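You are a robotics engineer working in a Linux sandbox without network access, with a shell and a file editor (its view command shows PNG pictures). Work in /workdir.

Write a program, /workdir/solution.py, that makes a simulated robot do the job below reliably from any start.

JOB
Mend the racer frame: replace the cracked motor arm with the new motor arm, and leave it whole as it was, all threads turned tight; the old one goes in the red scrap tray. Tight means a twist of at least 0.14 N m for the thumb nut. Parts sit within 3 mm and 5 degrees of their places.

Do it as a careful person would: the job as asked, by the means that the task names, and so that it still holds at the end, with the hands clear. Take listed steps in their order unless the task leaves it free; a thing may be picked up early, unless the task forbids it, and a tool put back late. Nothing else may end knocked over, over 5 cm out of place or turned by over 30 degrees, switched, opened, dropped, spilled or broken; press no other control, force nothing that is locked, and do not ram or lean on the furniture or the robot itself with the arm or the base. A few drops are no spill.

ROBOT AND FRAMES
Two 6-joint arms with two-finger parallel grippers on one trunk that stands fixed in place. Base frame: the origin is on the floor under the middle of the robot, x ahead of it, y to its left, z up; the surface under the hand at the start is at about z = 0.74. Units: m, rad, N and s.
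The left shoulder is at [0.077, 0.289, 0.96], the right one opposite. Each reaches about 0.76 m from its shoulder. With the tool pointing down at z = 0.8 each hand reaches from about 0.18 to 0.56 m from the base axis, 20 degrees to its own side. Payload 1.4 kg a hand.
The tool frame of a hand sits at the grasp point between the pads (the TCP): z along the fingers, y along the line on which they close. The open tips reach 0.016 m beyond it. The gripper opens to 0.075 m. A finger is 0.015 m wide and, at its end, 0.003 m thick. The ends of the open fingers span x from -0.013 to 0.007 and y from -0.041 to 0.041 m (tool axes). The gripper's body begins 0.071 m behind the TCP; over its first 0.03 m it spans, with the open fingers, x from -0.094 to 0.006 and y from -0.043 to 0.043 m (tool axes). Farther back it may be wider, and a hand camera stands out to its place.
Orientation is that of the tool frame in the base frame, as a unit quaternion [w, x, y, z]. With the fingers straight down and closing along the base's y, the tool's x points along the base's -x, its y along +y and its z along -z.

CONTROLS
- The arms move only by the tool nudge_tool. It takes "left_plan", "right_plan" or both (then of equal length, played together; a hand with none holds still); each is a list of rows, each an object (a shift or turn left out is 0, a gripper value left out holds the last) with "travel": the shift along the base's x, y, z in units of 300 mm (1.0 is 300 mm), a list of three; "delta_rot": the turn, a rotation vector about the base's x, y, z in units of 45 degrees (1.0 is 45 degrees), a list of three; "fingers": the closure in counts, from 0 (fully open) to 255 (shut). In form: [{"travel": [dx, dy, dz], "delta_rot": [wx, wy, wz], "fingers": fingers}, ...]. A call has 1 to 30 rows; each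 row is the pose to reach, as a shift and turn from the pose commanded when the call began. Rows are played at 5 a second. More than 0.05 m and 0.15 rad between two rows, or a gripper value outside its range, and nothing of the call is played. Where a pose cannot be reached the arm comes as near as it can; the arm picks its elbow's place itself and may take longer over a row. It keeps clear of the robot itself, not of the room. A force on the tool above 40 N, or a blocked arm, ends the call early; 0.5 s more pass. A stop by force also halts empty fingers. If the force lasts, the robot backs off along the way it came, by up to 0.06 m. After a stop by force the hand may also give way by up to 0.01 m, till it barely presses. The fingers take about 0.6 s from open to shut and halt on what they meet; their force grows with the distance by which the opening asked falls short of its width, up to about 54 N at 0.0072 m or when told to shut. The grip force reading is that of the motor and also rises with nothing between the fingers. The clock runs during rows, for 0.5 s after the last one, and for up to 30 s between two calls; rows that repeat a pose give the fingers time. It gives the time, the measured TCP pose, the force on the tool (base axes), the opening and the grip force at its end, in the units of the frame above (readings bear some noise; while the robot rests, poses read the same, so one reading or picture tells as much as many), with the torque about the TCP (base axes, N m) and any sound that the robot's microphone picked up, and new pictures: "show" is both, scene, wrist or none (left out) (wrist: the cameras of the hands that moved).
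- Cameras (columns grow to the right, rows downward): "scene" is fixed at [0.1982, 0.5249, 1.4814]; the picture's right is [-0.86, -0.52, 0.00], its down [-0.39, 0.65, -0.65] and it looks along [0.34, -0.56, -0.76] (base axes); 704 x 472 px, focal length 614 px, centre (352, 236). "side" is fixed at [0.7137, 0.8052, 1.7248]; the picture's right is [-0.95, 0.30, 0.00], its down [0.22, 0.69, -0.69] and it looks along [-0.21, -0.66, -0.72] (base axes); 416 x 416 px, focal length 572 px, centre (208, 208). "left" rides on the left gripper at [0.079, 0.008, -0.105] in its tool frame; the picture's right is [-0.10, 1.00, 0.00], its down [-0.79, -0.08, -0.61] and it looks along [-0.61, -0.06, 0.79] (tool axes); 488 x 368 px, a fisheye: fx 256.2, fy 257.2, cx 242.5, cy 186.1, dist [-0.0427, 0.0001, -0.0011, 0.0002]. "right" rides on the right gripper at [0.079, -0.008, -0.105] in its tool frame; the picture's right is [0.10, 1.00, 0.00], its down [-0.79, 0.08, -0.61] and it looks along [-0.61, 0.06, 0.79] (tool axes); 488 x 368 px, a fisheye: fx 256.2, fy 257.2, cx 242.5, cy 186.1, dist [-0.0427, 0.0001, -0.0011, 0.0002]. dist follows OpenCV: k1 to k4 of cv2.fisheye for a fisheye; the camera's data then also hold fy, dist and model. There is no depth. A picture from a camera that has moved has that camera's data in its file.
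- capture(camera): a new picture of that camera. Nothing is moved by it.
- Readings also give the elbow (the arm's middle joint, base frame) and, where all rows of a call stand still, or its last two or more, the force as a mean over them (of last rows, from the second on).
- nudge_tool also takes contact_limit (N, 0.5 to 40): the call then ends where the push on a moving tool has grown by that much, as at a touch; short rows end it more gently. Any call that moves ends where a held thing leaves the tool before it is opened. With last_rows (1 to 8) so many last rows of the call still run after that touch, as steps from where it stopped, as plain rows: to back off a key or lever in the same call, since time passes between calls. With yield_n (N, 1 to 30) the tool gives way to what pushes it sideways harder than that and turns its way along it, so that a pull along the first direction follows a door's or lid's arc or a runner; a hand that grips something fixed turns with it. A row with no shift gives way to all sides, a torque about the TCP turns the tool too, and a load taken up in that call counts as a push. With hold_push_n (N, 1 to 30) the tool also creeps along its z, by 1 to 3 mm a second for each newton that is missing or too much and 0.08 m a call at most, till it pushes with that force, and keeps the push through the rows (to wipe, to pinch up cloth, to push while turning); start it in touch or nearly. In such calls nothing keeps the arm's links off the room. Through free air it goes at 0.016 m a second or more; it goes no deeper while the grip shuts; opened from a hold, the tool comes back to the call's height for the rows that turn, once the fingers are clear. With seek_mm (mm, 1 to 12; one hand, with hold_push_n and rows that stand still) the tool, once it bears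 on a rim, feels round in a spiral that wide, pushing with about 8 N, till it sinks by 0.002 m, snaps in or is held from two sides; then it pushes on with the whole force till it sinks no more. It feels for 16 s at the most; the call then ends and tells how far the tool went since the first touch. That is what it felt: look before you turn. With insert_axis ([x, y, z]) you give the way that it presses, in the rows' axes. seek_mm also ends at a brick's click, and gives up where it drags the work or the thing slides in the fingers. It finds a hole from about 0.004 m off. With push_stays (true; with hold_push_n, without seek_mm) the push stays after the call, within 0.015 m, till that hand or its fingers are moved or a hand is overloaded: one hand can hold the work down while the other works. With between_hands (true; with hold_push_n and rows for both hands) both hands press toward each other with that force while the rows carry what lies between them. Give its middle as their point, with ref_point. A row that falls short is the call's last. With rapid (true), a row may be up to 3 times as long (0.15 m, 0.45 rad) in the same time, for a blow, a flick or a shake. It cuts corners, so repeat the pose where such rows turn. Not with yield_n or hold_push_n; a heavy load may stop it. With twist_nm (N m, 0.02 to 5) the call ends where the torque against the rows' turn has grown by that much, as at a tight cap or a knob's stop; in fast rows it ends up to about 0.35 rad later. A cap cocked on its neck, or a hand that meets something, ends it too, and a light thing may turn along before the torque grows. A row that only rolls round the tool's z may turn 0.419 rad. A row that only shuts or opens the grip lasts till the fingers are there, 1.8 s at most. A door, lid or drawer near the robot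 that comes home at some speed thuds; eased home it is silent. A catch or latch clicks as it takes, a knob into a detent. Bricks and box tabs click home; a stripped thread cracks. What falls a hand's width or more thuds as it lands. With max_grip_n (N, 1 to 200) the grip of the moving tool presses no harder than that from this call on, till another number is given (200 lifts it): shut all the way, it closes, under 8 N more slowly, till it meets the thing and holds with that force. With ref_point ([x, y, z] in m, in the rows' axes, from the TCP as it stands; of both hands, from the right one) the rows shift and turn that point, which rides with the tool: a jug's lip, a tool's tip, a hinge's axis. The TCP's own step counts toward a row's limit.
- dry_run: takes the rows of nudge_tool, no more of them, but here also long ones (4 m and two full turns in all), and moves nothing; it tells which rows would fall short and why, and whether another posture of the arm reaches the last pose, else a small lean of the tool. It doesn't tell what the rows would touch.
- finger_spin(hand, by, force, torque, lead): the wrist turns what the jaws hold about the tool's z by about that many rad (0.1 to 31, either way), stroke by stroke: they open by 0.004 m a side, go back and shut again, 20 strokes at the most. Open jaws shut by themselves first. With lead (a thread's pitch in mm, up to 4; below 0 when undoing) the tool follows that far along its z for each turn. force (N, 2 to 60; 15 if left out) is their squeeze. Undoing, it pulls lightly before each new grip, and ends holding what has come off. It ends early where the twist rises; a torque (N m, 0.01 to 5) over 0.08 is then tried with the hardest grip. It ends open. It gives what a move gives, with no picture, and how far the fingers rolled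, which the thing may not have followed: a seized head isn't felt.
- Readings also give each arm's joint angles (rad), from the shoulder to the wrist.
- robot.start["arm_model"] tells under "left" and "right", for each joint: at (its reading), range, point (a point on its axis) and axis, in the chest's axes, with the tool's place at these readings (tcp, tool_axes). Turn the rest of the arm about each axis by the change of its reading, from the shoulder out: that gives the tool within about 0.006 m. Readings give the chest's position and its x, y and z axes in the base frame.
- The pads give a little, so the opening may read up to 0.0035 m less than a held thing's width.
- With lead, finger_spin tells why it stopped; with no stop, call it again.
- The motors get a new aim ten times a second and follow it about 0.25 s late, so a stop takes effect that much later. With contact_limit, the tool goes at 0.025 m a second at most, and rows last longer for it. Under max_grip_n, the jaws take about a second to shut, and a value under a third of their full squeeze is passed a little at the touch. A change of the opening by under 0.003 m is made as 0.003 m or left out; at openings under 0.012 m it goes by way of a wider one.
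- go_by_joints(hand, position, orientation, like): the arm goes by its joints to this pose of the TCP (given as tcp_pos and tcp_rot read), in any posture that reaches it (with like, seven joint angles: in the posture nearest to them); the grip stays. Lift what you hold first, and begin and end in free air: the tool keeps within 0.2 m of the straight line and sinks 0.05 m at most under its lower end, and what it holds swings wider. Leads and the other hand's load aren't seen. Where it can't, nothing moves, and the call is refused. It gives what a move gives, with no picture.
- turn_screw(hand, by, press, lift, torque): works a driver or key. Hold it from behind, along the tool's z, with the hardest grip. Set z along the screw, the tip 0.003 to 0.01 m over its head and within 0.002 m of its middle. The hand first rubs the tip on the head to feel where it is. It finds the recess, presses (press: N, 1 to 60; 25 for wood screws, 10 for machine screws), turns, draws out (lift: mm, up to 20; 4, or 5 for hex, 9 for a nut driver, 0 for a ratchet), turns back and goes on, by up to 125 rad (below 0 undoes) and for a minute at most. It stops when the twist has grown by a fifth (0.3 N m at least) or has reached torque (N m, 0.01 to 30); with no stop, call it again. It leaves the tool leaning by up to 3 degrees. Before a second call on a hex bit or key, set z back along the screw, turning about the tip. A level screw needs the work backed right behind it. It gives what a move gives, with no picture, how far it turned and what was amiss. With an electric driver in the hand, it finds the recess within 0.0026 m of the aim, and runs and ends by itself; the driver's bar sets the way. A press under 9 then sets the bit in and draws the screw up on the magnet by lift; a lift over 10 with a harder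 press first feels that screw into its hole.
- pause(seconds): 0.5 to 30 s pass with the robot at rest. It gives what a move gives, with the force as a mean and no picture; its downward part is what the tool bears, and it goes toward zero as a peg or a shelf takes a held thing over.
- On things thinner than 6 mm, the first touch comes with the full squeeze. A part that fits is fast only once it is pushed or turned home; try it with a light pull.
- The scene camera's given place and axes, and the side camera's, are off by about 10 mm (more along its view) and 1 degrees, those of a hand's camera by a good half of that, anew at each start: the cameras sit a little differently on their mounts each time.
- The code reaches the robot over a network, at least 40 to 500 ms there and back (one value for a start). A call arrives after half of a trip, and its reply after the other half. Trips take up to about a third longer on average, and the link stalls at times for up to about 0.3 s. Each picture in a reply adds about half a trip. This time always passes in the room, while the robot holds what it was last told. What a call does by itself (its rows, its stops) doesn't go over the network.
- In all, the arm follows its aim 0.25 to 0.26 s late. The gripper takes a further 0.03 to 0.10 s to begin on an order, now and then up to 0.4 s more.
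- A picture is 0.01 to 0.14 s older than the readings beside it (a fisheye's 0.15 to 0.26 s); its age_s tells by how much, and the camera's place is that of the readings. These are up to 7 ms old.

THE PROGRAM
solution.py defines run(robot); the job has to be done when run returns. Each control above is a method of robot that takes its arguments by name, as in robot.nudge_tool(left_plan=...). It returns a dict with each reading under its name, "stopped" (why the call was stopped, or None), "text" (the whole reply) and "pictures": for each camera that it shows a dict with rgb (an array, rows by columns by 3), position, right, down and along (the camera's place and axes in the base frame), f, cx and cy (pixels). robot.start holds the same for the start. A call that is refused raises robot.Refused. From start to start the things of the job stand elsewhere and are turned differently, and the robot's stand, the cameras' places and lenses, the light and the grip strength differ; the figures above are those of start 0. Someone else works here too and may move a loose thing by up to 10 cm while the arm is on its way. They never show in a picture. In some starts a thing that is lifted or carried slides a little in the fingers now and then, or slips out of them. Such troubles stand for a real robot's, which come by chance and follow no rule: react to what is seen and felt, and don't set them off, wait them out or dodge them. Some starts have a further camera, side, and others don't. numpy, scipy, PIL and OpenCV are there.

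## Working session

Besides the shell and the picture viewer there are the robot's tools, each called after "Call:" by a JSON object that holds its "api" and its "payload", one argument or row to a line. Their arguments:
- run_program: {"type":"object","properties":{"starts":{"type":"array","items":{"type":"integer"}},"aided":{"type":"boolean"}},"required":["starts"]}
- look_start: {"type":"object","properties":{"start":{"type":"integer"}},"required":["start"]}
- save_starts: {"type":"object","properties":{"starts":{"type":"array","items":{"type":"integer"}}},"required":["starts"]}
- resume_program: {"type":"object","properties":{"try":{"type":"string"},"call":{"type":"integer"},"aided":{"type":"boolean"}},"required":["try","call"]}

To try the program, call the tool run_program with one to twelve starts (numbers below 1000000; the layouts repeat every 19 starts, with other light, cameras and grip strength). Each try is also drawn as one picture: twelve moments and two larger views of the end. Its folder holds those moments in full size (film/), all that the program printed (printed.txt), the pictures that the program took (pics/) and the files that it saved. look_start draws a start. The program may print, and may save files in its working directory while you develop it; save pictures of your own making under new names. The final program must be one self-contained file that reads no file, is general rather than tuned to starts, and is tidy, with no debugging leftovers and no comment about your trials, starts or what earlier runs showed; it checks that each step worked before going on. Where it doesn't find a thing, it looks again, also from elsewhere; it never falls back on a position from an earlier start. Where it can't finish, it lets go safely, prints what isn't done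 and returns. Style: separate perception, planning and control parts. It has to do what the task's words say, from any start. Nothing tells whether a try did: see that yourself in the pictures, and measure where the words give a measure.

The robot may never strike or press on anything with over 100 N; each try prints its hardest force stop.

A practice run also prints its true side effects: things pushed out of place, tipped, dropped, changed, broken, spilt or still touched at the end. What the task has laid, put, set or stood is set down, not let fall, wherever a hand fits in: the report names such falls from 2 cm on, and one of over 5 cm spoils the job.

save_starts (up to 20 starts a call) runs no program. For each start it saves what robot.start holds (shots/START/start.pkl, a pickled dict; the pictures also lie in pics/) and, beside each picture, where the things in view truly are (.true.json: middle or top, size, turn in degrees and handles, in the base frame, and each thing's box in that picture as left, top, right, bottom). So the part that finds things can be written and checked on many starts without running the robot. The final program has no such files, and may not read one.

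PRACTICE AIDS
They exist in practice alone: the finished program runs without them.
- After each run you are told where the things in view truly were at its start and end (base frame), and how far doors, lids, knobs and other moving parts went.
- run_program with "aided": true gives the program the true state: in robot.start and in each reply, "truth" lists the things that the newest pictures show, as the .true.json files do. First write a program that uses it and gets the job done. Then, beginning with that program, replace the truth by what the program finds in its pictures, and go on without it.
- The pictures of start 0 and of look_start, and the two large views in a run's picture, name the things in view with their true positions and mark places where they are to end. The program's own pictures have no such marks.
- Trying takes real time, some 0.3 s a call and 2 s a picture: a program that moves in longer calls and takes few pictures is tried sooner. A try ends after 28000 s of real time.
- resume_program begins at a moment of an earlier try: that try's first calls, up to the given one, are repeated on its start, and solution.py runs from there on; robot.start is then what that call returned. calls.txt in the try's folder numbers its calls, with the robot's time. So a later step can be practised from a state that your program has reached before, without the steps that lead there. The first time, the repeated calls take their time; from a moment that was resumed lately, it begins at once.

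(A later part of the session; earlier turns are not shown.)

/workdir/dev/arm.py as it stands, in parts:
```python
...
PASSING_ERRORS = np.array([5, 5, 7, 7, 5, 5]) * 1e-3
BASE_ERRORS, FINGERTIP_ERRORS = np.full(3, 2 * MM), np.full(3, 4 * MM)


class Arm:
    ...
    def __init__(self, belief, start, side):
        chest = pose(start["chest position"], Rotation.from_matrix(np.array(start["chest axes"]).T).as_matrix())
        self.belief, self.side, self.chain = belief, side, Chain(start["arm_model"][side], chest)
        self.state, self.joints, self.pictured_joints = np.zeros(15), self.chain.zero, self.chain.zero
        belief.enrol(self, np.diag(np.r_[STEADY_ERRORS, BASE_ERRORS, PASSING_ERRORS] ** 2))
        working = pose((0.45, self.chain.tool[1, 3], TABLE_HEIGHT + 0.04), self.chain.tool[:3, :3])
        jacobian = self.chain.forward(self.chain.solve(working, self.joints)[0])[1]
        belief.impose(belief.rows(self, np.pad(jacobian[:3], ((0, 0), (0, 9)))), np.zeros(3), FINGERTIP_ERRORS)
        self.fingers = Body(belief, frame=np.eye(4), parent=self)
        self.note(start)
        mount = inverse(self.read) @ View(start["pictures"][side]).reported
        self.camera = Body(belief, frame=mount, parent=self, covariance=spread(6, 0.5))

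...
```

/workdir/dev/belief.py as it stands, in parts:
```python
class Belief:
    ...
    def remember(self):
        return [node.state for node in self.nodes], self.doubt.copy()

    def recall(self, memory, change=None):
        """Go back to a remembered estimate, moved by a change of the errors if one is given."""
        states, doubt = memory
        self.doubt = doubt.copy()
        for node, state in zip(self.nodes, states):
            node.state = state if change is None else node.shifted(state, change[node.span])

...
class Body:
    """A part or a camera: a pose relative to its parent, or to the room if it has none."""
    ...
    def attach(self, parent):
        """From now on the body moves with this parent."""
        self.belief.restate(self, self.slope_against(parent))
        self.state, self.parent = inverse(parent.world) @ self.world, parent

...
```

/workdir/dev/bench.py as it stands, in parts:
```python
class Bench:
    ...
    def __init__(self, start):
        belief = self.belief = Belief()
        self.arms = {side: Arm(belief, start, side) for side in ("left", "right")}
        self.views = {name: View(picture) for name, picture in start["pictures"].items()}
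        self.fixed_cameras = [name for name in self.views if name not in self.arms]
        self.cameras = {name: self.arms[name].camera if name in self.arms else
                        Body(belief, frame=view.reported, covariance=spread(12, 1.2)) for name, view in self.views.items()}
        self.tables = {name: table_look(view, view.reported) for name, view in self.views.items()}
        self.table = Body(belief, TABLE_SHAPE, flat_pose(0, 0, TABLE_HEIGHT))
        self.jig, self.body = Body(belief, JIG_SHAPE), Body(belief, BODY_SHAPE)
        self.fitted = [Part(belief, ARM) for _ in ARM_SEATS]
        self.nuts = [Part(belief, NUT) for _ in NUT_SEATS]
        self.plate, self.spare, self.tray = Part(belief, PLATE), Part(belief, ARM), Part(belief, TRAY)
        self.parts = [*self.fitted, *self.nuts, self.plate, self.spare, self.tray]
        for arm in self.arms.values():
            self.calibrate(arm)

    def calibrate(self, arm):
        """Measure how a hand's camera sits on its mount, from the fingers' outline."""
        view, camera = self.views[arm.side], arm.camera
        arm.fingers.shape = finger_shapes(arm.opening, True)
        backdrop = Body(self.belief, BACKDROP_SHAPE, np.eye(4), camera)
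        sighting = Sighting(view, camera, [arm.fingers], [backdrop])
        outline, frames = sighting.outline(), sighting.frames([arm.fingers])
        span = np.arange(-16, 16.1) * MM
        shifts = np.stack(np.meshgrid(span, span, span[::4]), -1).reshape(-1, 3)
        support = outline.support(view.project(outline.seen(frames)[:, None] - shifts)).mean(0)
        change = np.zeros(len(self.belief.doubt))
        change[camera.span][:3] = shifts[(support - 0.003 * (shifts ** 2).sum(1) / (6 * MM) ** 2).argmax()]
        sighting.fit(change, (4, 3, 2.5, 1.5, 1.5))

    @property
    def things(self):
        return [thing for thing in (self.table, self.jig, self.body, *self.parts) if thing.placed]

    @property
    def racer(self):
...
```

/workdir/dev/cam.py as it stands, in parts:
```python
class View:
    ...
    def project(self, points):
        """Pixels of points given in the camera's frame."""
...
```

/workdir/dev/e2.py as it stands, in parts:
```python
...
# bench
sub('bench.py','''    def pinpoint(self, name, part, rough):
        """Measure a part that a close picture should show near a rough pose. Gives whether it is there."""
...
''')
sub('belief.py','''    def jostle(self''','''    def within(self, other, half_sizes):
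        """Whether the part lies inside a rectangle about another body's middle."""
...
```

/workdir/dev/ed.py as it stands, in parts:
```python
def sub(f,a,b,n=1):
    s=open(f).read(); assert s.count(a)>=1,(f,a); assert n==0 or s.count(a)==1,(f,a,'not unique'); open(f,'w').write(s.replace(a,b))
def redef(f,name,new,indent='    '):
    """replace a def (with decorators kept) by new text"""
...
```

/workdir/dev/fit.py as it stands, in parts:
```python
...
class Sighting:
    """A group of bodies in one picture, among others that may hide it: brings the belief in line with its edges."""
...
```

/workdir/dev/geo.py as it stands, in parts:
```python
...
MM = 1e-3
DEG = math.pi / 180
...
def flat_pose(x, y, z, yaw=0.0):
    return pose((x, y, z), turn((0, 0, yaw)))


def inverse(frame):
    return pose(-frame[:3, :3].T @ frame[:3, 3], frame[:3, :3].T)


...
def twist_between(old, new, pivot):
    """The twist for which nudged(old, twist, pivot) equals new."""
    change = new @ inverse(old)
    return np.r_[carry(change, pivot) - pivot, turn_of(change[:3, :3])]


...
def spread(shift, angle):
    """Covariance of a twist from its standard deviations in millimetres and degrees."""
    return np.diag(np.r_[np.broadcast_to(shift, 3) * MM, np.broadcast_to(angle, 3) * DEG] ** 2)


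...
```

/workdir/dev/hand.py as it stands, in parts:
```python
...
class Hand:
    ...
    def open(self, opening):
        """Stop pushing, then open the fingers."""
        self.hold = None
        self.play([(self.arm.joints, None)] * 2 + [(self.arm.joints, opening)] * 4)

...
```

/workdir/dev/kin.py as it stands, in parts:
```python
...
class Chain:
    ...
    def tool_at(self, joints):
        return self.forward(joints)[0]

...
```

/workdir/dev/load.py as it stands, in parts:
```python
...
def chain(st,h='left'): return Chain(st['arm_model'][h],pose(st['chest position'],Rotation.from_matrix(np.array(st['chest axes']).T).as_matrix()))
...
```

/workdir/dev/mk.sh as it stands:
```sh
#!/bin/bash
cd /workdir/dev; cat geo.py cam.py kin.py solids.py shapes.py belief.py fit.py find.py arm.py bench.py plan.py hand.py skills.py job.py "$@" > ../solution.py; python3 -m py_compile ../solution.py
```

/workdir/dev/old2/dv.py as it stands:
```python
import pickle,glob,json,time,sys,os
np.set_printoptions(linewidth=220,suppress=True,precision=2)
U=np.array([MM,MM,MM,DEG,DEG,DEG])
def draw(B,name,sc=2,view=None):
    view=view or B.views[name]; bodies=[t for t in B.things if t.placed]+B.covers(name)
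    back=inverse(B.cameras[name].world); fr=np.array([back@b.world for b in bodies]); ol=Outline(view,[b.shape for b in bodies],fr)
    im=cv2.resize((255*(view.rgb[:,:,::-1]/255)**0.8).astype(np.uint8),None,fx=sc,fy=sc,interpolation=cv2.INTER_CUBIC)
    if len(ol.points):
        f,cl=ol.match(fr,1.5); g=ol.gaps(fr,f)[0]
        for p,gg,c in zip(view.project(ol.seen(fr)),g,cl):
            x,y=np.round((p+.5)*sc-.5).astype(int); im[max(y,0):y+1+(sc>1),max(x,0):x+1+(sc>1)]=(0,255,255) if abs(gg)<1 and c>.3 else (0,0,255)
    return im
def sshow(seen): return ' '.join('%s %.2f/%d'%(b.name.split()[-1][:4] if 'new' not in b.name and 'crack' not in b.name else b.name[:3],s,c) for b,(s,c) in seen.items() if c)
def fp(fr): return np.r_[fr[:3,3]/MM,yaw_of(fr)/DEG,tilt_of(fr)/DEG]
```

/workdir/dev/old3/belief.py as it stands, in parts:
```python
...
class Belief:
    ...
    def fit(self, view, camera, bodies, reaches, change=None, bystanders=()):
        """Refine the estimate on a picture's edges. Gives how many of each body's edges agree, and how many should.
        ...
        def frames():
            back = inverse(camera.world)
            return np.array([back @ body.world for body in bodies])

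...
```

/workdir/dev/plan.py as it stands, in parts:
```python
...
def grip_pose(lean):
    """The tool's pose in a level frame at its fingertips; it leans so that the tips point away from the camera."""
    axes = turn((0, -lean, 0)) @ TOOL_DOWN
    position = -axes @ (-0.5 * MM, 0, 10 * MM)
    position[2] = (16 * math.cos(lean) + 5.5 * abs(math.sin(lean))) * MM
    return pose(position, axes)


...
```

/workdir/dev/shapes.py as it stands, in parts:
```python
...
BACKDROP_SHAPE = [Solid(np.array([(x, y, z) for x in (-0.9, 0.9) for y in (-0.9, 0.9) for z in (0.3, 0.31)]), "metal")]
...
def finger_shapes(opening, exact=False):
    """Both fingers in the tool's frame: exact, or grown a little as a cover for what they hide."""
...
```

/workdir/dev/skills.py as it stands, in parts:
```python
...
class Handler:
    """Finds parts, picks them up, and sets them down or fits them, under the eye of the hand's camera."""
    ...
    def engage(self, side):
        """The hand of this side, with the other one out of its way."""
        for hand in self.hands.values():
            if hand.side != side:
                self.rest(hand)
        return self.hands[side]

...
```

```bash
cd /workdir/dev; cat job.py dv.py dbg.py opt.py all.py lg.sh ed.py
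```

```text
RUNNING_GRIP, TIGHTENING_GRIP, HARDEST_GRIP = 22, 45, 200
TIGHT_TWIST, LEAST_TWIST = 0.3, 0.21
SAFE_TURNS = THREAD_TURNS - 0.35
TURNING_OPENING = (NUT.width + 12) * MM


def spaced(start, end, step=0.135):
    return np.linspace(start, end, max(1, math.ceil(abs(end - start) / step)) + 1)


class NutDriver:
    """Works one thumb nut with the left hand's fingers, stroke by stroke about its stud."""

    def __init__(self, handler, nut, seat):
        self.handler, self.bench, self.nut, self.seat = handler, handler.bench, nut, seat
        self.hand, self.turns, self.sweep = handler.hands["left"], 0.0, None

    def prepare(self):
        self.handler.engage(self.hand.side)
        if not self.hand.hold:
            self.sweep = self.handler.planner.sweep(self.hand.arm, self.bench.body.world @ self.seat)

    @property
    def turns_per_stroke(self):
        return (self.sweep.high - self.sweep.low) / (2 * math.pi)

    @property
    def height(self):
        """How far the nut is seen to stand above its seat."""
        return self.nut.state[2, 3] - self.seat[2, 3]

    @property
    def heading(self):
        return yaw_of(self.hand.arm.world @ inverse(grip_pose(self.sweep.lean)))

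    @property
    def on_stud(self):
        return self.bench.seated(self.nut, self.seat, THREAD_TURNS * THREAD_PITCH + 3 * MM)

    def tool(self, heading, rise=0.0):
        return flat_pose(*carry(self.nut.world, np.array(NUT.spot) * MM + (0, 0, rise)), heading) @ grip_pose(self.sweep.lean)

    def arc(self, start, end, opening, rise=0.0):
        return self.hand.rows_along([self.tool(heading, rise) for heading in spaced(start, end)[1:]], opening)

    def stroke(self, start, end, force, show="none"):
        """Shut the fingers and turn the nut from one heading to another."""
        self.hand.play([(self.hand.aim_joints, 0.0)] * 5 + self.arc(start, end, 0.0, -0.5 * MM), show, max_grip_n=force)
        if abs(self.hand.arm.opening - NUT.width * MM) > 3 * MM:
            raise Setback("the fingers did not shut on the thumb nut")
        turns = (end - start) / (2 * math.pi)
        self.turns += turns
        height = np.clip(self.height + turns * THREAD_PITCH, 0, THREAD_TURNS * THREAD_PITCH)
        self.nut.state = raised(self.nut.state, height - self.height)
        self.nut.loosen(spread((0.05, 0.05, 0.3), 0))
        self.bench.body.loosen(flat_spread(0.5, 0.5))

    def swing_back(self, end):
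        """Open the fingers and turn them back for the next stroke."""
        self.hand.play([(self.hand.aim_joints, TURNING_OPENING)] * 2 + self.arc(self.heading, end, TURNING_OPENING))
        self.handler.check(self.hand, self.nut)
        self.handler.align(self.hand, self.nut, partial(self.tool, end),
                           lambda: offsets(self.hand.arm.world, self.tool(end), [(0, 0, 0.016)]), 2 * MM, 2.2 * MM, 4)

    def hold(self, heading):
        """Take the gripped nut for free of its thread."""
        self.handler.take_hold(self.hand, Hold(self.hand.arm, self.nut, heading - yaw_of(self.nut.world), self.sweep.lean))

    def leave_on_stud(self, height):
        self.hand.hold = None
        self.nut.put(raised(self.seat, height), spread(0.2, 0), self.bench.body)

    def unscrew(self):
        """Turn the nut off its stud; the hand holds it afterwards."""
        self.prepare()
        low = self.sweep.low
        self.handler.close_in(self.hand, self.nut, partial(self.tool, low))
        for _ in range(math.ceil(2 * THREAD_TURNS / self.turns_per_stroke)):
            if abs(self.height / THREAD_PITCH - self.turns) > 1.3:
                self.turns = self.height / THREAD_PITCH
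            safe = SAFE_TURNS - self.turns
            share = safe / math.ceil(safe / self.turns_per_stroke) if safe > 0.02 else self.turns_per_stroke
            high = low + share * 2 * math.pi
            self.stroke(low, high, HARDEST_GRIP if self.turns < 1 else GRIP_FORCE, "none" if safe > 0.02 else "wrist")
            if safe <= 0.02:
                height = self.height
                self.hold(high)
                self.bench.observe(self.hand.side)
                if self.handler.draw_out(self.hand, 4 * MM):
                    return
                self.leave_on_stud(height)
            self.swing_back(low)
        raise Setback("the thumb nut does not come off")

    def catch_thread(self, reach):
        """Rub the held nut over its stud and turn it. It has taken the thread if it stays in line against a sideways push."""
        hand, body = self.hand, self.bench.body
        seats = [self.seat @ flat_pose(0, 0, THREAD_TURNS * THREAD_PITCH, heading - hand.hold.heading - yaw_of(body.world))
                 for heading in spaced(self.sweep.high - 5 * DEG, self.sweep.low)]
        self.handler.offer(hand, seats[0])

        def tool(seat, along, aside, up):
            return hand.bringing(body.world @ seat @ flat_pose(0, 0, up, hand.hold.heading)
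                                 @ flat_pose(along, aside, 0, -hand.hold.heading))

        rub = [tool(seats[0], share * reach, 0, -3 * MM) for share in (0, 0.5, 1, 1, 0.5, 0, -0.5, -1, -1, -0.5)]
        push = [tool(seats[-1], 0, 4 * MM, 0)] * 2
        hand.play(hand.rows_along(rub + [tool(seat, 0, 0, -3 * MM) for seat in seats] + push))
        body.loosen(flat_spread(0.5, 0.5))
        self.handler.check(hand, body)
        _, aside, up = (inverse(body.world @ seats[-1] @ flat_pose(0, 0, 0, hand.hold.heading)) @ self.nut.world)[:3, 3]
        return abs(aside) < 1.2 * MM and up < 2 * MM

    def start_on_thread(self):
        """Fetch the nut, and leave it on the top of its thread with the fingers ready for a stroke."""
        hand = self.handler.fetch(self.nut, leans=[self.sweep.lean], sides=[self.hand.side])
        for reach in np.array([3, 4, 5, 6]) * MM:
            across, up = offsets(self.nut.world, self.bench.body.world @ self.seat, self.nut.holes())
            touching = across < 5 * MM and up < THREAD_TURNS * THREAD_PITCH + 3 * MM
            if (touching and not self.handler.draw_out(hand, 4 * MM)) or self.catch_thread(reach):
                self.turns = THREAD_TURNS - self.turns_per_stroke
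                self.leave_on_stud(self.turns * THREAD_PITCH)
                hand.open(TURNING_OPENING)
                return self.swing_back(self.sweep.high)
        raise Setback("the thumb nut does not take to its thread")

    def run_down(self):
        for _ in range(math.ceil(1.5 * THREAD_TURNS / self.turns_per_stroke)):
            if self.height < 0.3 * MM or (self.turns < self.turns_per_stroke and self.height < 1 * MM):
                return
            if self.height > (self.turns + 1.5) * THREAD_PITCH:
                break
            self.stroke(self.sweep.high, self.sweep.low, RUNNING_GRIP)
            self.swing_back(self.sweep.high)
        raise Setback("the thumb nut does not run down its thread")

    def tighten(self):
        """Turn in short steps until the wrist feels the nut tight, or the fingers slip at a twist that is enough."""
        hand, headings = self.hand, spaced(self.sweep.high, self.sweep.low, 12 * DEG)
        hard_steps = 0
        for _ in range(math.ceil(2.5 / self.turns_per_stroke)):
            hand.shut(TIGHTENING_GRIP)
            for start, end in zip(headings, headings[1:]):
                rows = self.arc(start, end, 0.0)
                hand.play(rows + rows[-1:], "none")
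                twist = hand.reply[hand.side + "_torque"][2]
                hard_steps += twist > LEAST_TWIST
                if twist > TIGHT_TWIST or hard_steps > 4:
                    self.turns = 0.0
                    hand.open(opening_for(self.nut))
                    return
            self.swing_back(self.sweep.high)
        raise Setback("the thumb nut does not get tight")

    def screw_on(self):
        self.prepare()
        if self.on_stud:
            self.handler.close_in(self.hand, self.nut, partial(self.tool, self.sweep.high))
        else:
            self.start_on_thread()
        self.run_down()
        self.tighten()
        self.hand.glide(raised(self.hand.arm.world, 0.025), 0.006)
        self.handler.check(self.hand, self.nut)


class Repair:
    """The job's steps. Each may be begun again after a setback, and takes up where things stand."""

    def __init__(self, robot):
        self.handler = Handler(robot)
        self.bench, self.cracked, self.seat = self.handler.bench, None, None
        self.drivers = [NutDriver(self.handler, nut, seat) for nut, seat in zip(self.bench.nuts, NUT_SEATS)]

    def steps(self):
        return [("finding the racer and its cracked arm", self.survey),
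                *(("taking a thumb nut off", partial(self.remove_nut, driver)) for driver in self.drivers),
                ("taking the clamp plate off", partial(self.handler.put_aside, self.bench.plate)),
                ("putting the cracked arm in the scrap tray", self.scrap_cracked),
                ("fitting the new arm", lambda: self.fit(self.bench.spare, self.seat)),
                ("putting the clamp plate back", lambda: self.fit(self.bench.plate, PLATE_SEAT)),
                *(("screwing a thumb nut on", driver.screw_on) for driver in self.drivers),
                ("checking the first thumb nut again", self.drivers[0].screw_on),
                ("clearing the hands", self.clear)]

    def survey(self):
        bench = self.bench
        if not any(bench.find_racer(name) for name in [*bench.fixed_cameras, "left"]):
            raise Setback("the racer is not in view")
        for name in [*bench.fixed_cameras, "left"]:
            bench.register(name)
        self.cracked = bench.find_cracked()
        if not self.cracked:
            raise Setback("the cracked arm is not in view")
        self.seat = ARM_SEATS[bench.fitted.index(self.cracked)]
        for part in (bench.spare, bench.tray):
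            score, frame = max((bench.search(name, part) for name in bench.fixed_cameras), key=lambda found: found[0])
            if score > 0.35:
                part.put(frame, flat_spread(5, 5))

    def remove_nut(self, driver):
        if driver.on_stud:
            driver.unscrew()
        self.handler.put_aside(driver.nut)

    def scrap_cracked(self):
        handler, tray = self.handler, self.bench.tray
        for part in (tray, self.cracked):
            if not part.placed:
                handler.seek(part)
        if not self.cracked.parent and self.bench.in_tray(self.cracked):
            return
        places = [flat_pose(0, 0, TRAY_FLOOR, yaw * DEG) @ flat_pose(-70 * MM, 0, 0) for yaw in (0, 180, 15, -15, 195, 165)]
        hand = handler.fetch(self.cracked, [tray.world @ place for place in places], sides=("right", "left"))
        rates = [min(0.1, handler.planner.rate(hand.hold, [tray.world @ place])) for place in places]
        if max(rates) < 0:
            handler.park(hand)
            raise Setback("the scrap tray is out of this hand's reach")
        handler.set_down(hand, lambda: tray.world @ places[np.argmax(rates)], tray)
        if not self.bench.in_tray(self.cracked):
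            raise Setback("the cracked motor arm does not lie in the scrap tray")

    def fit(self, part, seat):
        body = self.bench.body
        if self.bench.seated(part, seat, 1.5 * MM):
            return
        hand = self.handler.fetch(part, [body.world @ seat])
        for _ in range(5):
            across, up = self.handler.offer(hand, seat)
            if across < 2 * MM and up < HOME:
                return self.handler.let_go(hand, seat, body)
        self.handler.park(hand)
        raise Setback(f"the {part.kind.name} did not go home")

    def clear(self):
        for hand in self.handler.hands.values():
            self.handler.rest(hand)


def run(robot):
    repair = Repair(robot)
    for name, step in repair.steps():
        for _ in range(6):
            try:
                step()
                break
            except Setback as setback:
                print(f"Setback in {name}: {setback}.")
        else:
            print(f"Not done: {name}.")
            return


import pickle,glob,json,time,sys,os
np.set_printoptions(linewidth=220,suppress=True,precision=1)
U=np.array([MM,MM,MM,DEG,DEG,DEG])
def draw(B,name,sc=2,view=None):
    view=view or B.views[name]; bodies=B.things+B.covers(name)
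    back=inverse(B.cameras[name].world); fr=np.array([back@b.world for b in bodies]); ol=Outline(view,[b.shape for b in bodies],fr,len(bodies))
    im=cv2.resize((255*(view.rgb[:,:,::-1]/255)**0.8).astype(np.uint8),None,fx=sc,fy=sc,interpolation=cv2.INTER_CUBIC)
    if len(ol.points):
        f,cl=ol.match(fr,1.5); g=ol.gaps(fr,f)[0]
        for p,gg,c in zip(view.project(ol.seen(fr)),g,cl):
            x,y=np.round((p+.5)*sc-.5).astype(int); im[max(y,0):y+1+(sc>1),max(x,0):x+1+(sc>1)]=(0,255,255) if abs(gg)<1 and c>.3 else (0,0,255)
    return im
def names(B):
    n={B.jig:'jig',B.body:'body',B.plate:'plate',B.spare:'new',B.tray:'tray',B.table:'table'}
    n.update({p:'crk' if p.kind is CRACKED else 'a%d'%k for k,p in enumerate(B.fitted)}); n.update({p:'n%d'%k for k,p in enumerate(B.nuts)})
    return n
def sshow(B,S,ok):
    n=names(B); g=S.group
    s=('' if ok else '!')+('racer' if len(g)>1 else n.get(g[0],'?'))+' %d/%d'%(S.agreeing.sum(),S.expected.sum())
    if len(g)>1: s+=' ('+' '.join('%s %d/%d'%(n[b],a,e) for b,a,e in zip(g,S.agreeing,S.expected) if e and n[b] in ('n0','n1','new','plate','crk'))+')'
    return s
def fp(fr): return np.r_[fr[:3,3]/MM-(0,0,740),yaw_of(fr)/DEG,tilt_of(fr)/DEG]
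def snap(rep):
    B=rep.bench; nodes=B.belief.nodes; ix=lambda n: None if n is None else nodes.index(n); H=rep.handler.hands
    return dict(doubt=B.belief.doubt.copy(),nodes=[{k:(ix(v) if k=='parent' else v.name if k=='kind' else v) for k,v in n.__dict__.items() if k in ('state','parent','placed','kind','joints','pictured_joints','read','opening')} for n in nodes],
      hands={s:(h.aim_joints,h.resting,h.hold and (ix(h.hold.part),h.hold.heading,h.hold.lean)) for s,h in H.items()},cracked=ix(rep.cracked),seat=rep.seat,turns=[d.turns for d in rep.drivers],sweeps=[d.sweep and (d.sweep.lean,d.sweep.low,d.sweep.high) for d in rep.drivers],squeezing={s:h.squeezing for s,h in H.items()})
def unsnap(rep,S):
    B=rep.bench; nodes=B.belief.nodes; B.belief.doubt=S['doubt'].copy(); K={k.name:k for k in (ARM,CRACKED,NUT,PLATE,TRAY)}
    for n,d in zip(nodes,S['nodes']):
        for k,v in d.items(): setattr(n,k,(None if v is None else nodes[v]) if k=='parent' else K[v] if k=='kind' else v)
        if 'kind' in d: n.shape=n.kind.shape
    for s,(aim,r,hold) in S['hands'].items():
        h=rep.handler.hands[s]; h.aim_joints,h.resting=aim,r; h.hold=hold and Hold(h.arm,nodes[hold[0]],*hold[1:])
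    rep.cracked=None if S['cracked'] is None else nodes[S['cracked']]; rep.seat=S['seat']
    for d,t in zip(rep.drivers,S.get('turns',(0,0))): d.turns=t
    for d,t in zip(rep.drivers,S.get('sweeps',(None,None))): d.sweep=t and Sweep(*t)
    for s,q in S.get('squeezing',{}).items(): rep.handler.hands[s].squeezing=q
LOG=open('dbg.txt','w',buffering=1)
def dp(*a): print(*a,file=LOG)
class Rec:
    def __init__(s,r): s._r=r; s.start=r.start; s.Refused=r.Refused; s.n=0; s.last=r.start; s.pics={}
    def __getattr__(s,name):
        if name.startswith('_'): raise AttributeError(name)
        def f(**kw):
            o=getattr(s._r,name)(**kw); s.n+=1
            if 'clock' in o or 'truth' in o: s.last=o
            s.pics.update(o.get('pictures',{}))
            if o.get('stopped'): dp('   [%d] STOPPED'%s.n,o['stopped'])
            for l in o['text'].split('\n'):
                if l and not l.startswith(('left','right','chest','clock','taken')): dp('   [%d] >'%s.n,l[:300])
            return o
        return f
CENTRES={'motor arm':(69.5,0,17.5),'cracked motor arm':(69.5,0,17.5),'clamp plate':(0,0,10),'thumb nut':(0,0,8),'scrap tray':(0,0,14)}
def terr(R,part):
    c=carry(part.world,np.array(CENTRES[part.kind.name])*MM); T=[t for t in R.last.get('truth',[]) if t['name']==part.kind.name]
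    if not T: return ''
    t=min(T,key=lambda t:np.linalg.norm(t['centre']-c))
    return ' | %s true %s y%.0f t%.0f err %s'%(part.kind.name[:5],(np.array(t['centre'])*1000-(0,0,740)).round().astype(int),t['yaw'],t.get('tilt',0),(c-t['centre'])/MM)
def instrument(R,rep):
    B=rep.bench; os.makedirs('snaps',exist_ok=True)
    def wrap_(cls,name,post):
        old=getattr(cls,name)
        def f(self,*a,**k):
            r=old(self,*a,**k); post(self,r,*a,**k); return r
        setattr(cls,name,f)
    def pre(cls,*ns):
        for name in ns:
            def mk(old,name):
                def f(self,*a,**k):
                    dp('[%d] -- %s'%(R.n,name)); return old(self,*a,**k)
                return f
            setattr(cls,name,mk(getattr(cls,name),name))
    pre(Handler,'seek','close_in','take_hold','draw_out','let_go','set_down','park','offer','rest','look_at')
    pre(NutDriver,'start_on_thread','run_down','tighten'); pre(Hand,'wait','regain')
    wrap_(NutDriver,'catch_thread',lambda s,r,*a: dp('    catch ->',r))
    wrap_(Bench,'see_askew',lambda s,r,*a: dp('    askew ->',r))
    old_obs=Bench.observe
    LAST=[]
    wrap_(Sighting,'confirm',lambda s,r,*a,**k: LAST.append(sshow(B,s,r)))
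    def obs(self,name,target=None):
        before=snap(rep); LAST.clear(); reaches=None; r=old_obs(self,name,target); load=self.load_of(name); A=self.arms[name]
        s='[%d] %s tip %s w%.1f F%s %s'%(R.n,'ok ' if r else 'BAD',fp(A.world@pose((0,0,0.016),TOOL_DOWN))[:4],A.opening/MM,np.array(R.last.get(name+'_force',[0])),' '.join(LAST))
        if load: s+=' held %s'%fp(inverse(self.body.world)@raised(load.world,0.74))+terr(R,load)
        elif isinstance(target,Part): s+=(' h %.2f'%(target.state[2,3]/MM-33) if target.kind is NUT and target.parent else '')+terr(R,target)
        dp(s)
        P=dict(R.pics[name]); P['rgb']=cv2.imencode('.png',np.asarray(P['rgb']))[1]
        pickle.dump((before,snap(rep),name,None if target is None else self.belief.nodes.index(target),reaches,P,R.last.get('truth')),open('snaps/%04d.pkl'%R.n,'wb'))
        return r
    Bench.observe=obs
    wrap_(Bench,'search',lambda s,r,name,part,*a,**k: dp('    search',name,part.kind.name,'%.2f'%r[0],fp(r[1])))
    wrap_(Bench,'register',lambda s,r,name: dp('    register',name,r))
    wrap_(Planner,'hold',lambda s,r,*a,**k: dp('    hold',r and (r.arm.side,round(r.heading/DEG),round(r.lean/DEG))))
    wrap_(Planner,'sweep',lambda s,r,*a,**k: dp('    sweep',np.array([r.lean,r.low,r.high])/DEG))
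    wrap_(Planner,'parking',lambda s,r,*a,**k: dp('    parking',None if r is None else fp(r)))
    wrap_(Bench,'racer_lift',lambda s,r,*a: dp('[%d] racer lift %.1f'%(R.n,r/MM),[(t['centre'],t.get('tilt')) for t in R.last.get('truth',[]) if t['name']=='racer body']))
    wrap_(Handler,'offer',lambda s,r,*a: dp('    offer ->',np.array(r)/MM))
    wrap_(NutDriver,'stroke',lambda s,r,*a: dp('      turns %.2f'%s.turns))
    RAW=open('raw.pkl','wb')
    old_play=Hand.play
    def play(self,rows,show='wrist',**k):
        old_play(self,rows,show,**k)
        pickle.dump((R.n,self.side,self.aim_joints,self.arm.joints,{k:v for k,v in self.reply.items() if k not in('pictures','text')}),RAW); RAW.flush()
        if show=='none': dp('[%d]     T %s F %s w%.1f g%.0f'%(R.n,self.reply[self.side+'_torque'],self.reply[self.side+'_force'],self.arm.opening/MM,self.reply[self.side+'_gripper_force']))
    Hand.play=play
def run(robot):
    R=Rec(robot); first=0; S=None
    if robot.start['clock']>1:
        cands=[pickle.load(open(f,'rb')) for f in sorted(glob.glob('/workdir/runs/*/step*.pkl'),reverse=True)]
        S=[c for c in cands if c['clock']==robot.start['clock'] and c['pos']==robot.start['left_tcp_pos']][0]
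        R.start=pickle.load(open(S['start'],'rb')); first=S['k']; R.n=S['n']
    else: pickle.dump(robot.start,open('start.pkl','wb'))
    R.pics.update(R.start['pictures'])
    rep=Repair(R); instrument(R,rep)
    if S: unsnap(rep,S['snap'])
    for k,(name,step) in list(enumerate(rep.steps()))[first:]:
        if k>=globals().get('STOP',99): return
        for attempt in range(globals().get('TRIES',6)):
            if R.n and 'clock' in R.last: pickle.dump(dict(k=k,n=R.n,clock=R.last['clock'],pos=R.last['left_tcp_pos'],snap=snap(rep),start=S['start'] if S else os.path.abspath('start.pkl')),open('step%04d.pkl'%R.n,'wb'))
            dp('[%d] ==== STEP %d %s'%(R.n,k,name))
            try:
                step(); break
            except (Setback,robot.Refused) as e:
                dp('[%d] SETBACK'%R.n,e); print('[%d] step %d:'%(R.n,k),e)
        else:
            print('NOT DONE',name); return
    print('done',R.n)
TRIES=3
for _f in ('geo','cam','kin','solids','shapes','belief','fit','find','arm','bench','plan','hand','skills','job','dv'): exec(compile(open(f'/workdir/dev/{_f}.py').read(),_f+'.py','exec'))
from mont import mont
def shot(n):
    st=pickle.load(open(f'/workdir/shots/{n}/start.pkl','rb'))
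    th=[t for f in glob.glob(f'/workdir/shots/{n}/pics/*.true.json') for t in json.load(open(f))['things']]
    b=[t for t in th if t['name']=='racer body'][0]; a=[t for t in th if t['name']=='motor arm' and t['centre'][2]<0.77][0]; tr=[t for t in th if t['name']=='scrap tray'][0]
    return st,b,a,tr
class Fake:
    Refused=Exception
    def __init__(s,start): s.start=start
_reps={}
def state(run,n,after=True):
    d=glob.glob(f'/workdir/runs/{run}*')[0]
    if d not in _reps:
        f=d+'/start.pkl'
        if not os.path.exists(f): f=pickle.load(open(sorted(glob.glob(d+'/step*.pkl'))[0],'rb'))['start']
        _reps[d]=Repair(Fake(pickle.load(open(f,'rb'))))
    rep=_reps[d]; b,a,name,t,reaches,P,truth=pickle.load(open(d+'/snaps/%04d.pkl'%n,'rb'))
    unsnap(rep,a if after else b); P['rgb']=cv2.imdecode(P['rgb'],1); B=rep.bench; B.views[name]=View(P)
    return rep,B,name,(None if t is None else B.belief.nodes[t]),reaches,truth
#!/bin/bash
# lg.sh run n0 n1 [width]
awk -v a=$2 -v b=$3 '{ if (match($0,/^ *\[[0-9]+\]/)) { s=substr($0,RSTART,RLENGTH); gsub(/[^0-9]/,"",s); n=s+0 } if (n>=a && n<=b) print }' /workdir/runs/$1/dbg.txt | sed -E 's/ +/ /g; s/\[ /[/g; s/ \]/]/g; s/ ok tip/ /' | cut -c1-${4:-190}
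def sub(f,a,b,n=1):
    s=open(f).read(); assert s.count(a)>=1,(f,a); assert n==0 or s.count(a)==1,(f,a,'not unique'); open(f,'w').write(s.replace(a,b))
def redef(f,name,new,indent='    '):
    """replace a def (with decorators kept) by new text"""
    import re
    L=open(f).read().split('\n'); i=[k for k,l in enumerate(L) if l.startswith(indent+'def '+name+'(')]; assert len(i)==1,(f,name,i); i=i[0]; j=i+1
    while j<len(L) and (not L[j].strip() or L[j].startswith(indent+' ')): j+=1
    while not L[j-1].strip(): j-=1
    L[i:j]=new.strip('\n').split('\n') if new.strip() else []
    if not new.strip() and not L[i].strip(): del L[i]
    open(f,'w').write('\n'.join(L))
```

```bash
cd /workdir/dev; mkdir -p old6; cp *.py old6/; cat t50.py; cat sv.py zp.py; ls /workdir/runs | tail -20; ls /workdir/shots | wc -l
```

```text
exec(open('/workdir/dev/all.py').read())
files=sorted(glob.glob('/workdir/runs/016*/start.pkl'))+sorted(glob.glob('/workdir/shots/*/start.pkl'))*int(sys.argv[1])
ims=[]
for f in files:
    st=pickle.load(open(f,'rb')); B=Bench(st); s=f.split('/')[-2]
    for side,A in B.arms.items():
        m=inverse(A.read)@B.views[side].reported; d=twist_between(m,A.camera.state,m[:3,3])/U
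        A.fingers.shape=finger_shapes(A.opening,True); bd=Body(B.belief,BACKDROP_SHAPE,np.eye(4),A.camera)
        S=Sighting(B.views[side],A.camera,[A.fingers],[bd]); ol=S.outline(); fr=S.frames([A.fingers]); fo,cl=ol.match(fr,1.5); g=ol.gaps(fr,fo)[0]
        s+='  %s %s %d/%d'%(side[0],d,((abs(g)<1)&(cl>.3)).sum(),len(g))
        if f.split('/')[-2] in sys.argv[2:]:
            im=cv2.resize((255*(B.views[side].rgb[:,:,::-1]/255)**0.7).astype(np.uint8),None,fx=2,fy=2)
            for p,gg,c in zip(B.views[side].project(ol.seen(fr)),g,cl):
                x,y=np.round((p+.5)*2-.5).astype(int); im[y:y+2,x:x+2]=(0,255,255) if abs(gg)<1 and c>.3 else (0,0,255)
            ims.append(im)
    print(s)
if ims: cv2.imwrite('/workdir/v/s.png',np.vstack([np.hstack(ims[i:i+2]) for i in range(0,len(ims),2)]))
exec(open('/workdir/dev/all.py').read())
ims=[]
for n in sys.argv[2:]:
    rep,B,name,*_=state(sys.argv[1],abs(int(n)),int(n)>0); im=draw(B,name,2 if len(sys.argv)<5 else 1); cv2.putText(im,n,(5,20),0,0.7,(255,255,255),2); ims.append(im)
c=2 if len(ims) in (2,4) else 3
while len(ims)%c and len(ims)>1: ims.append(ims[0]*0)
cv2.imwrite('/workdir/v/s.png',np.vstack([np.hstack(ims[i:i+c]) for i in range(0,len(ims),c)]))
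exec(open('/workdir/dev/all.py').read())
# zp.py run:n:part:x ... zoom on a point of a part
ims=[]
for a in sys.argv[1:]:
    run,n,p,x0=a.split(':'); rep,B,name,*_=state('0%s_start%s'%tuple(run.split('/')),abs(int(n)),int(n)>0); part={v:k for k,v in names(B).items()}[p]
    if p=='new': part.shape=ARM_SHAPE
    sc=4; im=draw(B,name,sc); c=B.views[name].project(carry(inverse(B.cameras[name].world)@part.world,(float(x0)*MM,0,0.006)))
    x,y=(c*sc).astype(int); h=55*sc; im=cv2.copyMakeBorder(im,h,h,h,h,0)[y:y+2*h,x:x+2*h].copy(); cv2.putText(im,a,(5,20),0,0.6,(255,255,255),1); ims.append(im)
c=2 if len(ims) in (2,4) else 3
while len(ims)%c and len(ims)>1: ims.append(ims[0]*0)
cv2.imwrite('/workdir/v/s.png',np.vstack([np.hstack(ims[i:i+c]) for i in range(0,len(ims),c)]))
013_start7
014_start3
014_start4
014_start7
015_start20
015_start23
015_start3
015_start7
016_start38
016_start39
016_start40
016_start43
016_start45
016_start46
016_start47
016_start48
016_start50
016_start51
016_start54
016_start56
19
```

```bash
cd /workdir/dev; python3 - <<'E'
exec(open('ed.py').read())
sub('belief.py','''        self.state, self.parent = inverse(parent.world) @ self.world, parent''','''        self.state, self.parent = inverse(parent.world) @ self.world if parent else self.world, parent''')
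redef('bench.py','calibrate','''
    def calibrate(self, arm):
        """Measure how a hand's camera sits on its mount, from the fingers' outline."""
        view, camera, memory = self.views[arm.side], arm.camera, self.belief.remember()
        arm.fingers.shape = finger_shapes(arm.opening, True)
        sighting = Sighting(view, camera, [arm.fingers], [Body(self.belief, BACKDROP_SHAPE, np.eye(4), camera)])
        outline, memory = sighting.outline(), self.belief.remember()
        seen, span = outline.seen(sighting.frames([arm.fingers])), np.arange(-28, 28.1) * MM
        fits = []
        for along in span[::4]:
            shifts = np.stack(np.meshgrid(span, span, along), -1).reshape(-1, 3)
            support = outline.support(view.project(seen[:, None] - shifts)).mean(0)
            change = np.zeros(len(self.belief.doubt))
            change[camera.span][:3] = shifts[support.argmax()]
            sighting.fit(change, (4, 3, 2.5, 1.5, 1.5))
            fits.append((sighting.share - 0.002 * (change @ change) / (6 * MM) ** 2, self.belief.remember()))
            self.belief.recall(memory)
        self.belief.recall(max(fits, key=lambda fit: fit[0])[1])
''')
sub('bench.py','''        view, camera, memory = self.views[arm.side], arm.camera, self.belief.remember()''','''        view, camera = self.views[arm.side], arm.camera''')
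E
time python3 t50.py 1 016_start54
```

```text
016_start38  l [-6.6  1.3  3.1 -0.4 -0.  -0.1] 87/96  r [-1.7  6.1  5.2 -0.1  0.7 -0.1] 100/100
016_start39  l [ 3.7  2.8 -7.1  0.1  0.3 -0.2] 96/96  r [ 4.   2.9 -7.8 -0.1 -0.1 -0.1] 90/96
016_start40  l [-9.9  4.3 10.2  0.2  0.5 -0.4] 92/100  r [-0.8 -3.2 -7.5 -0.3 -0.1  0.2] 91/94
016_start43  l [-9.5 -0.5 11.3  0.6 -0.7 -0.3] 97/100  r [ 3.8  3.8 -0.6 -0.8  0.   0.4] 93/100
016_start45  l [-2.3  0.2  1.7  0.1  0.1 -0.3] 86/96  r [-2.1  5.9  2.4 -0.2  0.4  0.1] 96/100
016_start46  l [-2.8 -4.1  2.6  0.  -0.3  0. ] 94/100  r [-2.3  1.2  2.6 -0.4 -0.2  0.2] 94/100
016_start47  l [-7.  -3.3  3.7 -0.1  0.2 -0.2] 91/96  r [ 1.4 -2.4  1.9 -0.5 -0.   0.2] 96/100
016_start48  l [ 1.   1.3 -2.2 -0.2 -0.  -0.1] 96/96  r [-9.9  0.4  0.4 -0.1 -0.1 -0. ] 91/94
016_start50  l [-5.  -1.6  3.4  0.1  0.4 -0. ] 94/96  r [-10.1  -1.8   7.4   0.1   0.1  -0.1] 93/96
016_start51  l [-2.5 -2.6 -5.9 -0.3 -0.4  0.2] 91/94  r [-2.9  6.  -2.8 -0.6  0.1  0.2] 93/94
016_start54  l [ 1.9  0.7  4.7  0.4  0.7 -0.3] 92/102  r [-13.9  -0.4  19.5   0.3   0.7  -0.1] 103/104
016_start56  l [-8.  -0.8  5.4 -0.6  0.1  0.4] 93/96  r [ 0.7 -4.5 -6.7  0.   0.5  0.2] 91/94
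0  l [ 7.9  0.7 -5.6  0.4 -0.  -0.5] 95/100  r [ 0.5  2.5 -3.  -0.4  0.3 -0.1] 86/96
1  l [ 7.7 -2.7  0.  -0.8 -0.2  0.2] 92/102  r [-4.6 -4.1  3.1  0.2 -0.1  0. ] 86/96
10  l [-3.5 -4.9  4.5  0.2 -0.  -0.2] 95/100  r [-3.1 -0.5  6.7 -0.1  0.4  0.2] 99/102
11  l [-6.8 -2.2  4.1  0.6 -0.2 -0.3] 89/96  r [ 1.2 -1.7  7.6 -0.2 -0.3  0.1] 88/104
12  l [ 0.6 -4.8  9.  -0.   0.4 -0.1] 100/104  r [-0.9 -1.   3.  -0.4  0.6  0.2] 99/100
13  l [  9.    4.9 -11.1  -0.3  -0.1   0.2] 91/96  r [ 5.3 -2.2 -6.6 -0.   0.2 -0.3] 91/96
14  l [-2.7  0.3 -0.9  0.   0.1 -0.2] 95/96  r [-5.2 -0.8  4.8 -0.1 -0.2  0. ] 90/97
15  l [-6.6 -2.1 12.9 -0.4 -0.2  0.1] 99/102  r [ 9.9  0.9 -9.8 -0.4 -0.1  0.1] 91/99
16  l [ 2.3  5.7 -1.7 -0.1  0.  -0. ] 95/100  r [-0.2 -0.7  1.2  0.2  0.2 -0.2] 94/100
17  l [-0.3 -5.6  4.7 -0.4 -0.3  0.2] 94/102  r [-3.4  1.4  3.5 -0.4  0.2  0. ] 96/100
18  l [-6.7 -6.4  6.7 -0.2  0.5  0. ] 98/100  r [-9.1  0.1  6.3 -0.3 -0.1  0.1] 90/96
2  l [ 1.1  1.9  0.6  0.2  0.3 -0. ] 96/100  r [ 7.   2.8 -7.6  0.2  0.2 -0.2] 92/97
3  l [-0.8 -6.8 -4.5  0.   0.2  0. ] 89/95  r [-5.4  0.7  5.9 -0.5  0.2  0.3] 92/100
4  l [-5.4  2.2  3.8 -0.  -0.2 -0.1] 92/96  r [  2.4  -2.  -15.6   0.1   0.1   0. ] 90/92
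5  l [ 1.6  1.2  7.8 -0.   0.2  0.2] 100/104  r [-3.2 -4.8  1.3 -0.2 -0.3  0.2] 94/97
6  l [-1.2  6.  -3.1 -0.   0.2 -0.2] 94/96  r [ 4.7 -2.3 -7.1 -0.3  0.4  0.2] 91/96
7  l [ 2.6 -5.9  4.3  0.1  0.5  0.2] 97/102  r [ 6.8 -0.2 -6.8 -0.   0.2 -0. ] 91/96
8  l [-0.6  4.2  5.1 -0.6  0.2  0. ] 99/102  r [ 2.1  1.   3.4 -0.2 -0.4 -0.3] 101/102
9  l [ 4.8  7.1 -7.1 -0.6 -0.2  0.1] 91/96  r [-1.1  5.  -8.1 -0.4  0.1 -0. ] 91/94
real	1m49.138s
user	3m33.193s
sys	0m0.435s
```

```bash
cd /workdir/dev; python3 - <<'E'
exec(open('ed.py').read())
redef('bench.py','calibrate','''
    def calibrate(self, arm):
        """Measure how a hand's camera sits on its mount, from the fingers' outline."""
        view, camera = self.views[arm.side], arm.camera
        arm.fingers.shape = finger_shapes(arm.opening, True)
        backdrop = Body(self.belief, BACKDROP_SHAPE, np.eye(4), camera)
        sighting = Sighting(view, camera, [arm.fingers], [backdrop])
        outline, frames = sighting.outline(), sighting.frames([arm.fingers])
        span = np.arange(-16, 16.1) * MM
        shifts = np.stack(np.meshgrid(span, span, span[::2] * 2.25), -1).reshape(-1, 3)
        support = outline.support(view.project(outline.seen(frames)[:, None] - shifts)).mean(0)
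        change = np.zeros(len(self.belief.doubt))
        change[camera.span][:3] = shifts[(support - 0.003 * ((shifts / MM / MOUNT_ERRORS) ** 2).sum(1)).argmax()]
        sighting.fit(change, (4, 3, 2.5, 1.5, 1.5))
''')
sub('arm.py','covariance=spread(6, 0.5))','covariance=spread(MOUNT_ERRORS, 0.5))')
sub('arm.py','''np.full(3, 4 * MM)
''','''np.full(3, 4 * MM)
MOUNT_ERRORS = (4, 4, 9)
''')
sub('bench.py','covariance=spread(12, 1.2))','covariance=spread((9, 9, 17), 1.2))')
E
time python3 t50.py 1 016_start54
```

```text
016_start38  l [-6.6  1.3  3.2 -0.4 -0.  -0.1] 87/96  r [-1.7  5.9  5.2 -0.1  0.7 -0.2] 100/100
016_start39  l [ 3.8  2.7 -7.1  0.1  0.3 -0.3] 96/96  r [ 4.   2.8 -7.8 -0.1 -0.1 -0.1] 90/96
016_start40  l [-9.9  4.2 10.3  0.1  0.5 -0.5] 93/100  r [-0.7 -3.1 -7.5 -0.3 -0.1  0.2] 91/94
016_start43  l [-9.5 -0.5 11.3  0.6 -0.7 -0.3] 97/100  r [ 3.8  3.7 -0.6 -0.8  0.   0.3] 93/100
016_start45  l [-2.3  0.2  1.7  0.1  0.1 -0.3] 86/96  r [-2.1  5.7  2.5 -0.2  0.4  0. ] 96/100
016_start46  l [-2.8 -4.   2.6  0.1 -0.3  0.1] 94/100  r [-2.3  1.1  2.7 -0.4 -0.2  0.2] 94/100
016_start47  l [-6.9 -3.2  3.8 -0.   0.1 -0.2] 90/96  r [ 1.4 -2.3  1.9 -0.5  0.   0.3] 96/100
016_start48  l [ 1.   1.2 -2.2 -0.2 -0.  -0.2] 96/96  r [-9.9  0.4  0.5 -0.1 -0.1 -0. ] 91/94
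016_start50  l [-5.  -1.6  3.4  0.1  0.4  0. ] 94/96  r [-10.   -1.7   7.5   0.2   0.1  -0.1] 92/96
016_start51  l [-2.4 -2.5 -5.8 -0.3 -0.5  0.2] 90/94  r [-2.9  5.7 -2.8 -0.6  0.1  0.2] 93/94
016_start54  l [ 1.9  0.7  4.6  0.4  0.7 -0.4] 92/102  r [-13.9  -0.3  19.5   0.3   0.7  -0. ] 103/104
016_start56  l [-8.  -0.8  5.4 -0.6  0.1  0.4] 93/96  r [ 0.8 -4.3 -6.7  0.1  0.4  0.2] 91/94
0  l [ 7.9  0.7 -5.7  0.4  0.  -0.5] 95/100  r [ 0.5  2.3 -3.  -0.4  0.3 -0.2] 85/96
1  l [ 7.6 -2.6 -0.1 -0.7 -0.1  0.3] 92/102  r [-4.6 -4.   3.1  0.2 -0.1  0.1] 86/96
10  l [-3.5 -4.7  4.5  0.2 -0.  -0.2] 95/100  r [-3.2 -0.5  6.7 -0.1  0.4  0.2] 99/102
11  l [-6.8 -2.1  4.1  0.6 -0.2 -0.3] 89/96  r [ 1.1 -1.7  7.6 -0.2 -0.2  0.1] 88/104
12  l [ 0.6 -4.7  9.  -0.   0.4 -0. ] 101/104  r [-0.9 -1.   2.9 -0.4  0.6  0.2] 99/100
13  l [  9.    4.7 -11.2  -0.3  -0.1   0.1] 91/96  r [ 5.3 -2.1 -6.6 -0.   0.2 -0.2] 91/96
14  l [-2.7  0.3 -0.8  0.   0.1 -0.3] 95/96  r [-5.  -0.7  4.9 -0.1 -0.3  0.1] 89/97
15  l [-6.6 -2.1 12.9 -0.4 -0.2  0.1] 99/102  r [ 9.9  0.9 -9.9 -0.4 -0.1  0. ] 91/99
16  l [ 2.4  5.5 -1.8 -0.1  0.  -0.1] 95/100  r [-0.2 -0.7  1.2  0.2  0.2 -0.2] 94/100
17  l [-0.3 -5.4  4.7 -0.3 -0.3  0.3] 94/102  r [-3.5  1.4  3.5 -0.4  0.2  0. ] 96/100
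18  l [-6.7 -6.2  6.8 -0.2  0.5  0.1] 98/100  r [-9.1  0.   6.3 -0.3 -0.1  0.1] 90/96
2  l [ 1.1  1.8  0.6  0.2  0.3 -0.1] 96/100  r [ 6.9  2.6 -7.6  0.2  0.2 -0.3] 91/96
3  l [-0.8 -6.5 -4.4  0.1  0.2  0.1] 90/96  r [-5.4  0.6  5.9 -0.6  0.2  0.3] 92/100
4  l [-5.4  2.1  3.8 -0.  -0.2 -0.1] 92/96  r [  2.5  -1.9 -15.5   0.1   0.1   0.1] 90/92
5  l [ 1.6  1.2  7.7 -0.   0.2  0.2] 98/102  r [-3.2 -4.6  1.3 -0.2 -0.3  0.2] 94/97
6  l [-1.1  5.8 -3.1 -0.1  0.2 -0.3] 94/96  r [ 4.7 -2.2 -7.1 -0.3  0.4  0.2] 91/96
7  l [ 2.6 -5.8  4.2  0.1  0.5  0.2] 97/102  r [ 6.8 -0.2 -6.9 -0.   0.2 -0. ] 91/96
8  l [-0.6  4.1  5.  -0.6  0.3 -0. ] 99/102  r [ 2.   1.   3.4 -0.2 -0.3 -0.3] 101/102
9  l [ 4.8  6.8 -7.2 -0.6 -0.2  0. ] 91/96  r [-1.   4.8 -8.1 -0.5  0.1 -0.1] 91/94
real	0m31.396s
user	0m38.806s
sys	0m2.057s
```

```bash
cd /workdir/dev; cat > e3.py <<'E'
def run(robot):
    H=Handler(robot); H.engage('left'); hand=H.hands['left']; out=[]
    from functools import partial
    def row(goal):
        aim=hand.arm.chain.tool_at(hand.aim_joints); t=twist_between(aim,goal,aim[:3,3])
        return {"travel":(t[:3]/0.3).tolist(),"delta_rot":(t[3:]/(45*DEG)).tolist()}
    for lean in (0,10,20,30):
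        for heading in (-90,-60,-30,0,30,60,90):
            for y in (-0.05,0.05,0.12,0.2,0.27,0.34,0.42):
                xs=np.arange(0.42,0.135,-0.01)
                rows=[row(flat_pose(x,y,0.74,heading*DEG)@grip_pose(lean*DEG)) for x in xs]
                try: r=robot.dry_run(left_plan=rows)
                except robot.Refused as e: r={'text':'REF '+str(e)}
                out.append((lean,heading,y,r))
    pickle.dump(out,open('dry.pkl','wb'))
    print(out[0]); print(out[80])
E
./mk.sh dv.py e3.py
```

```text
(no output)
```

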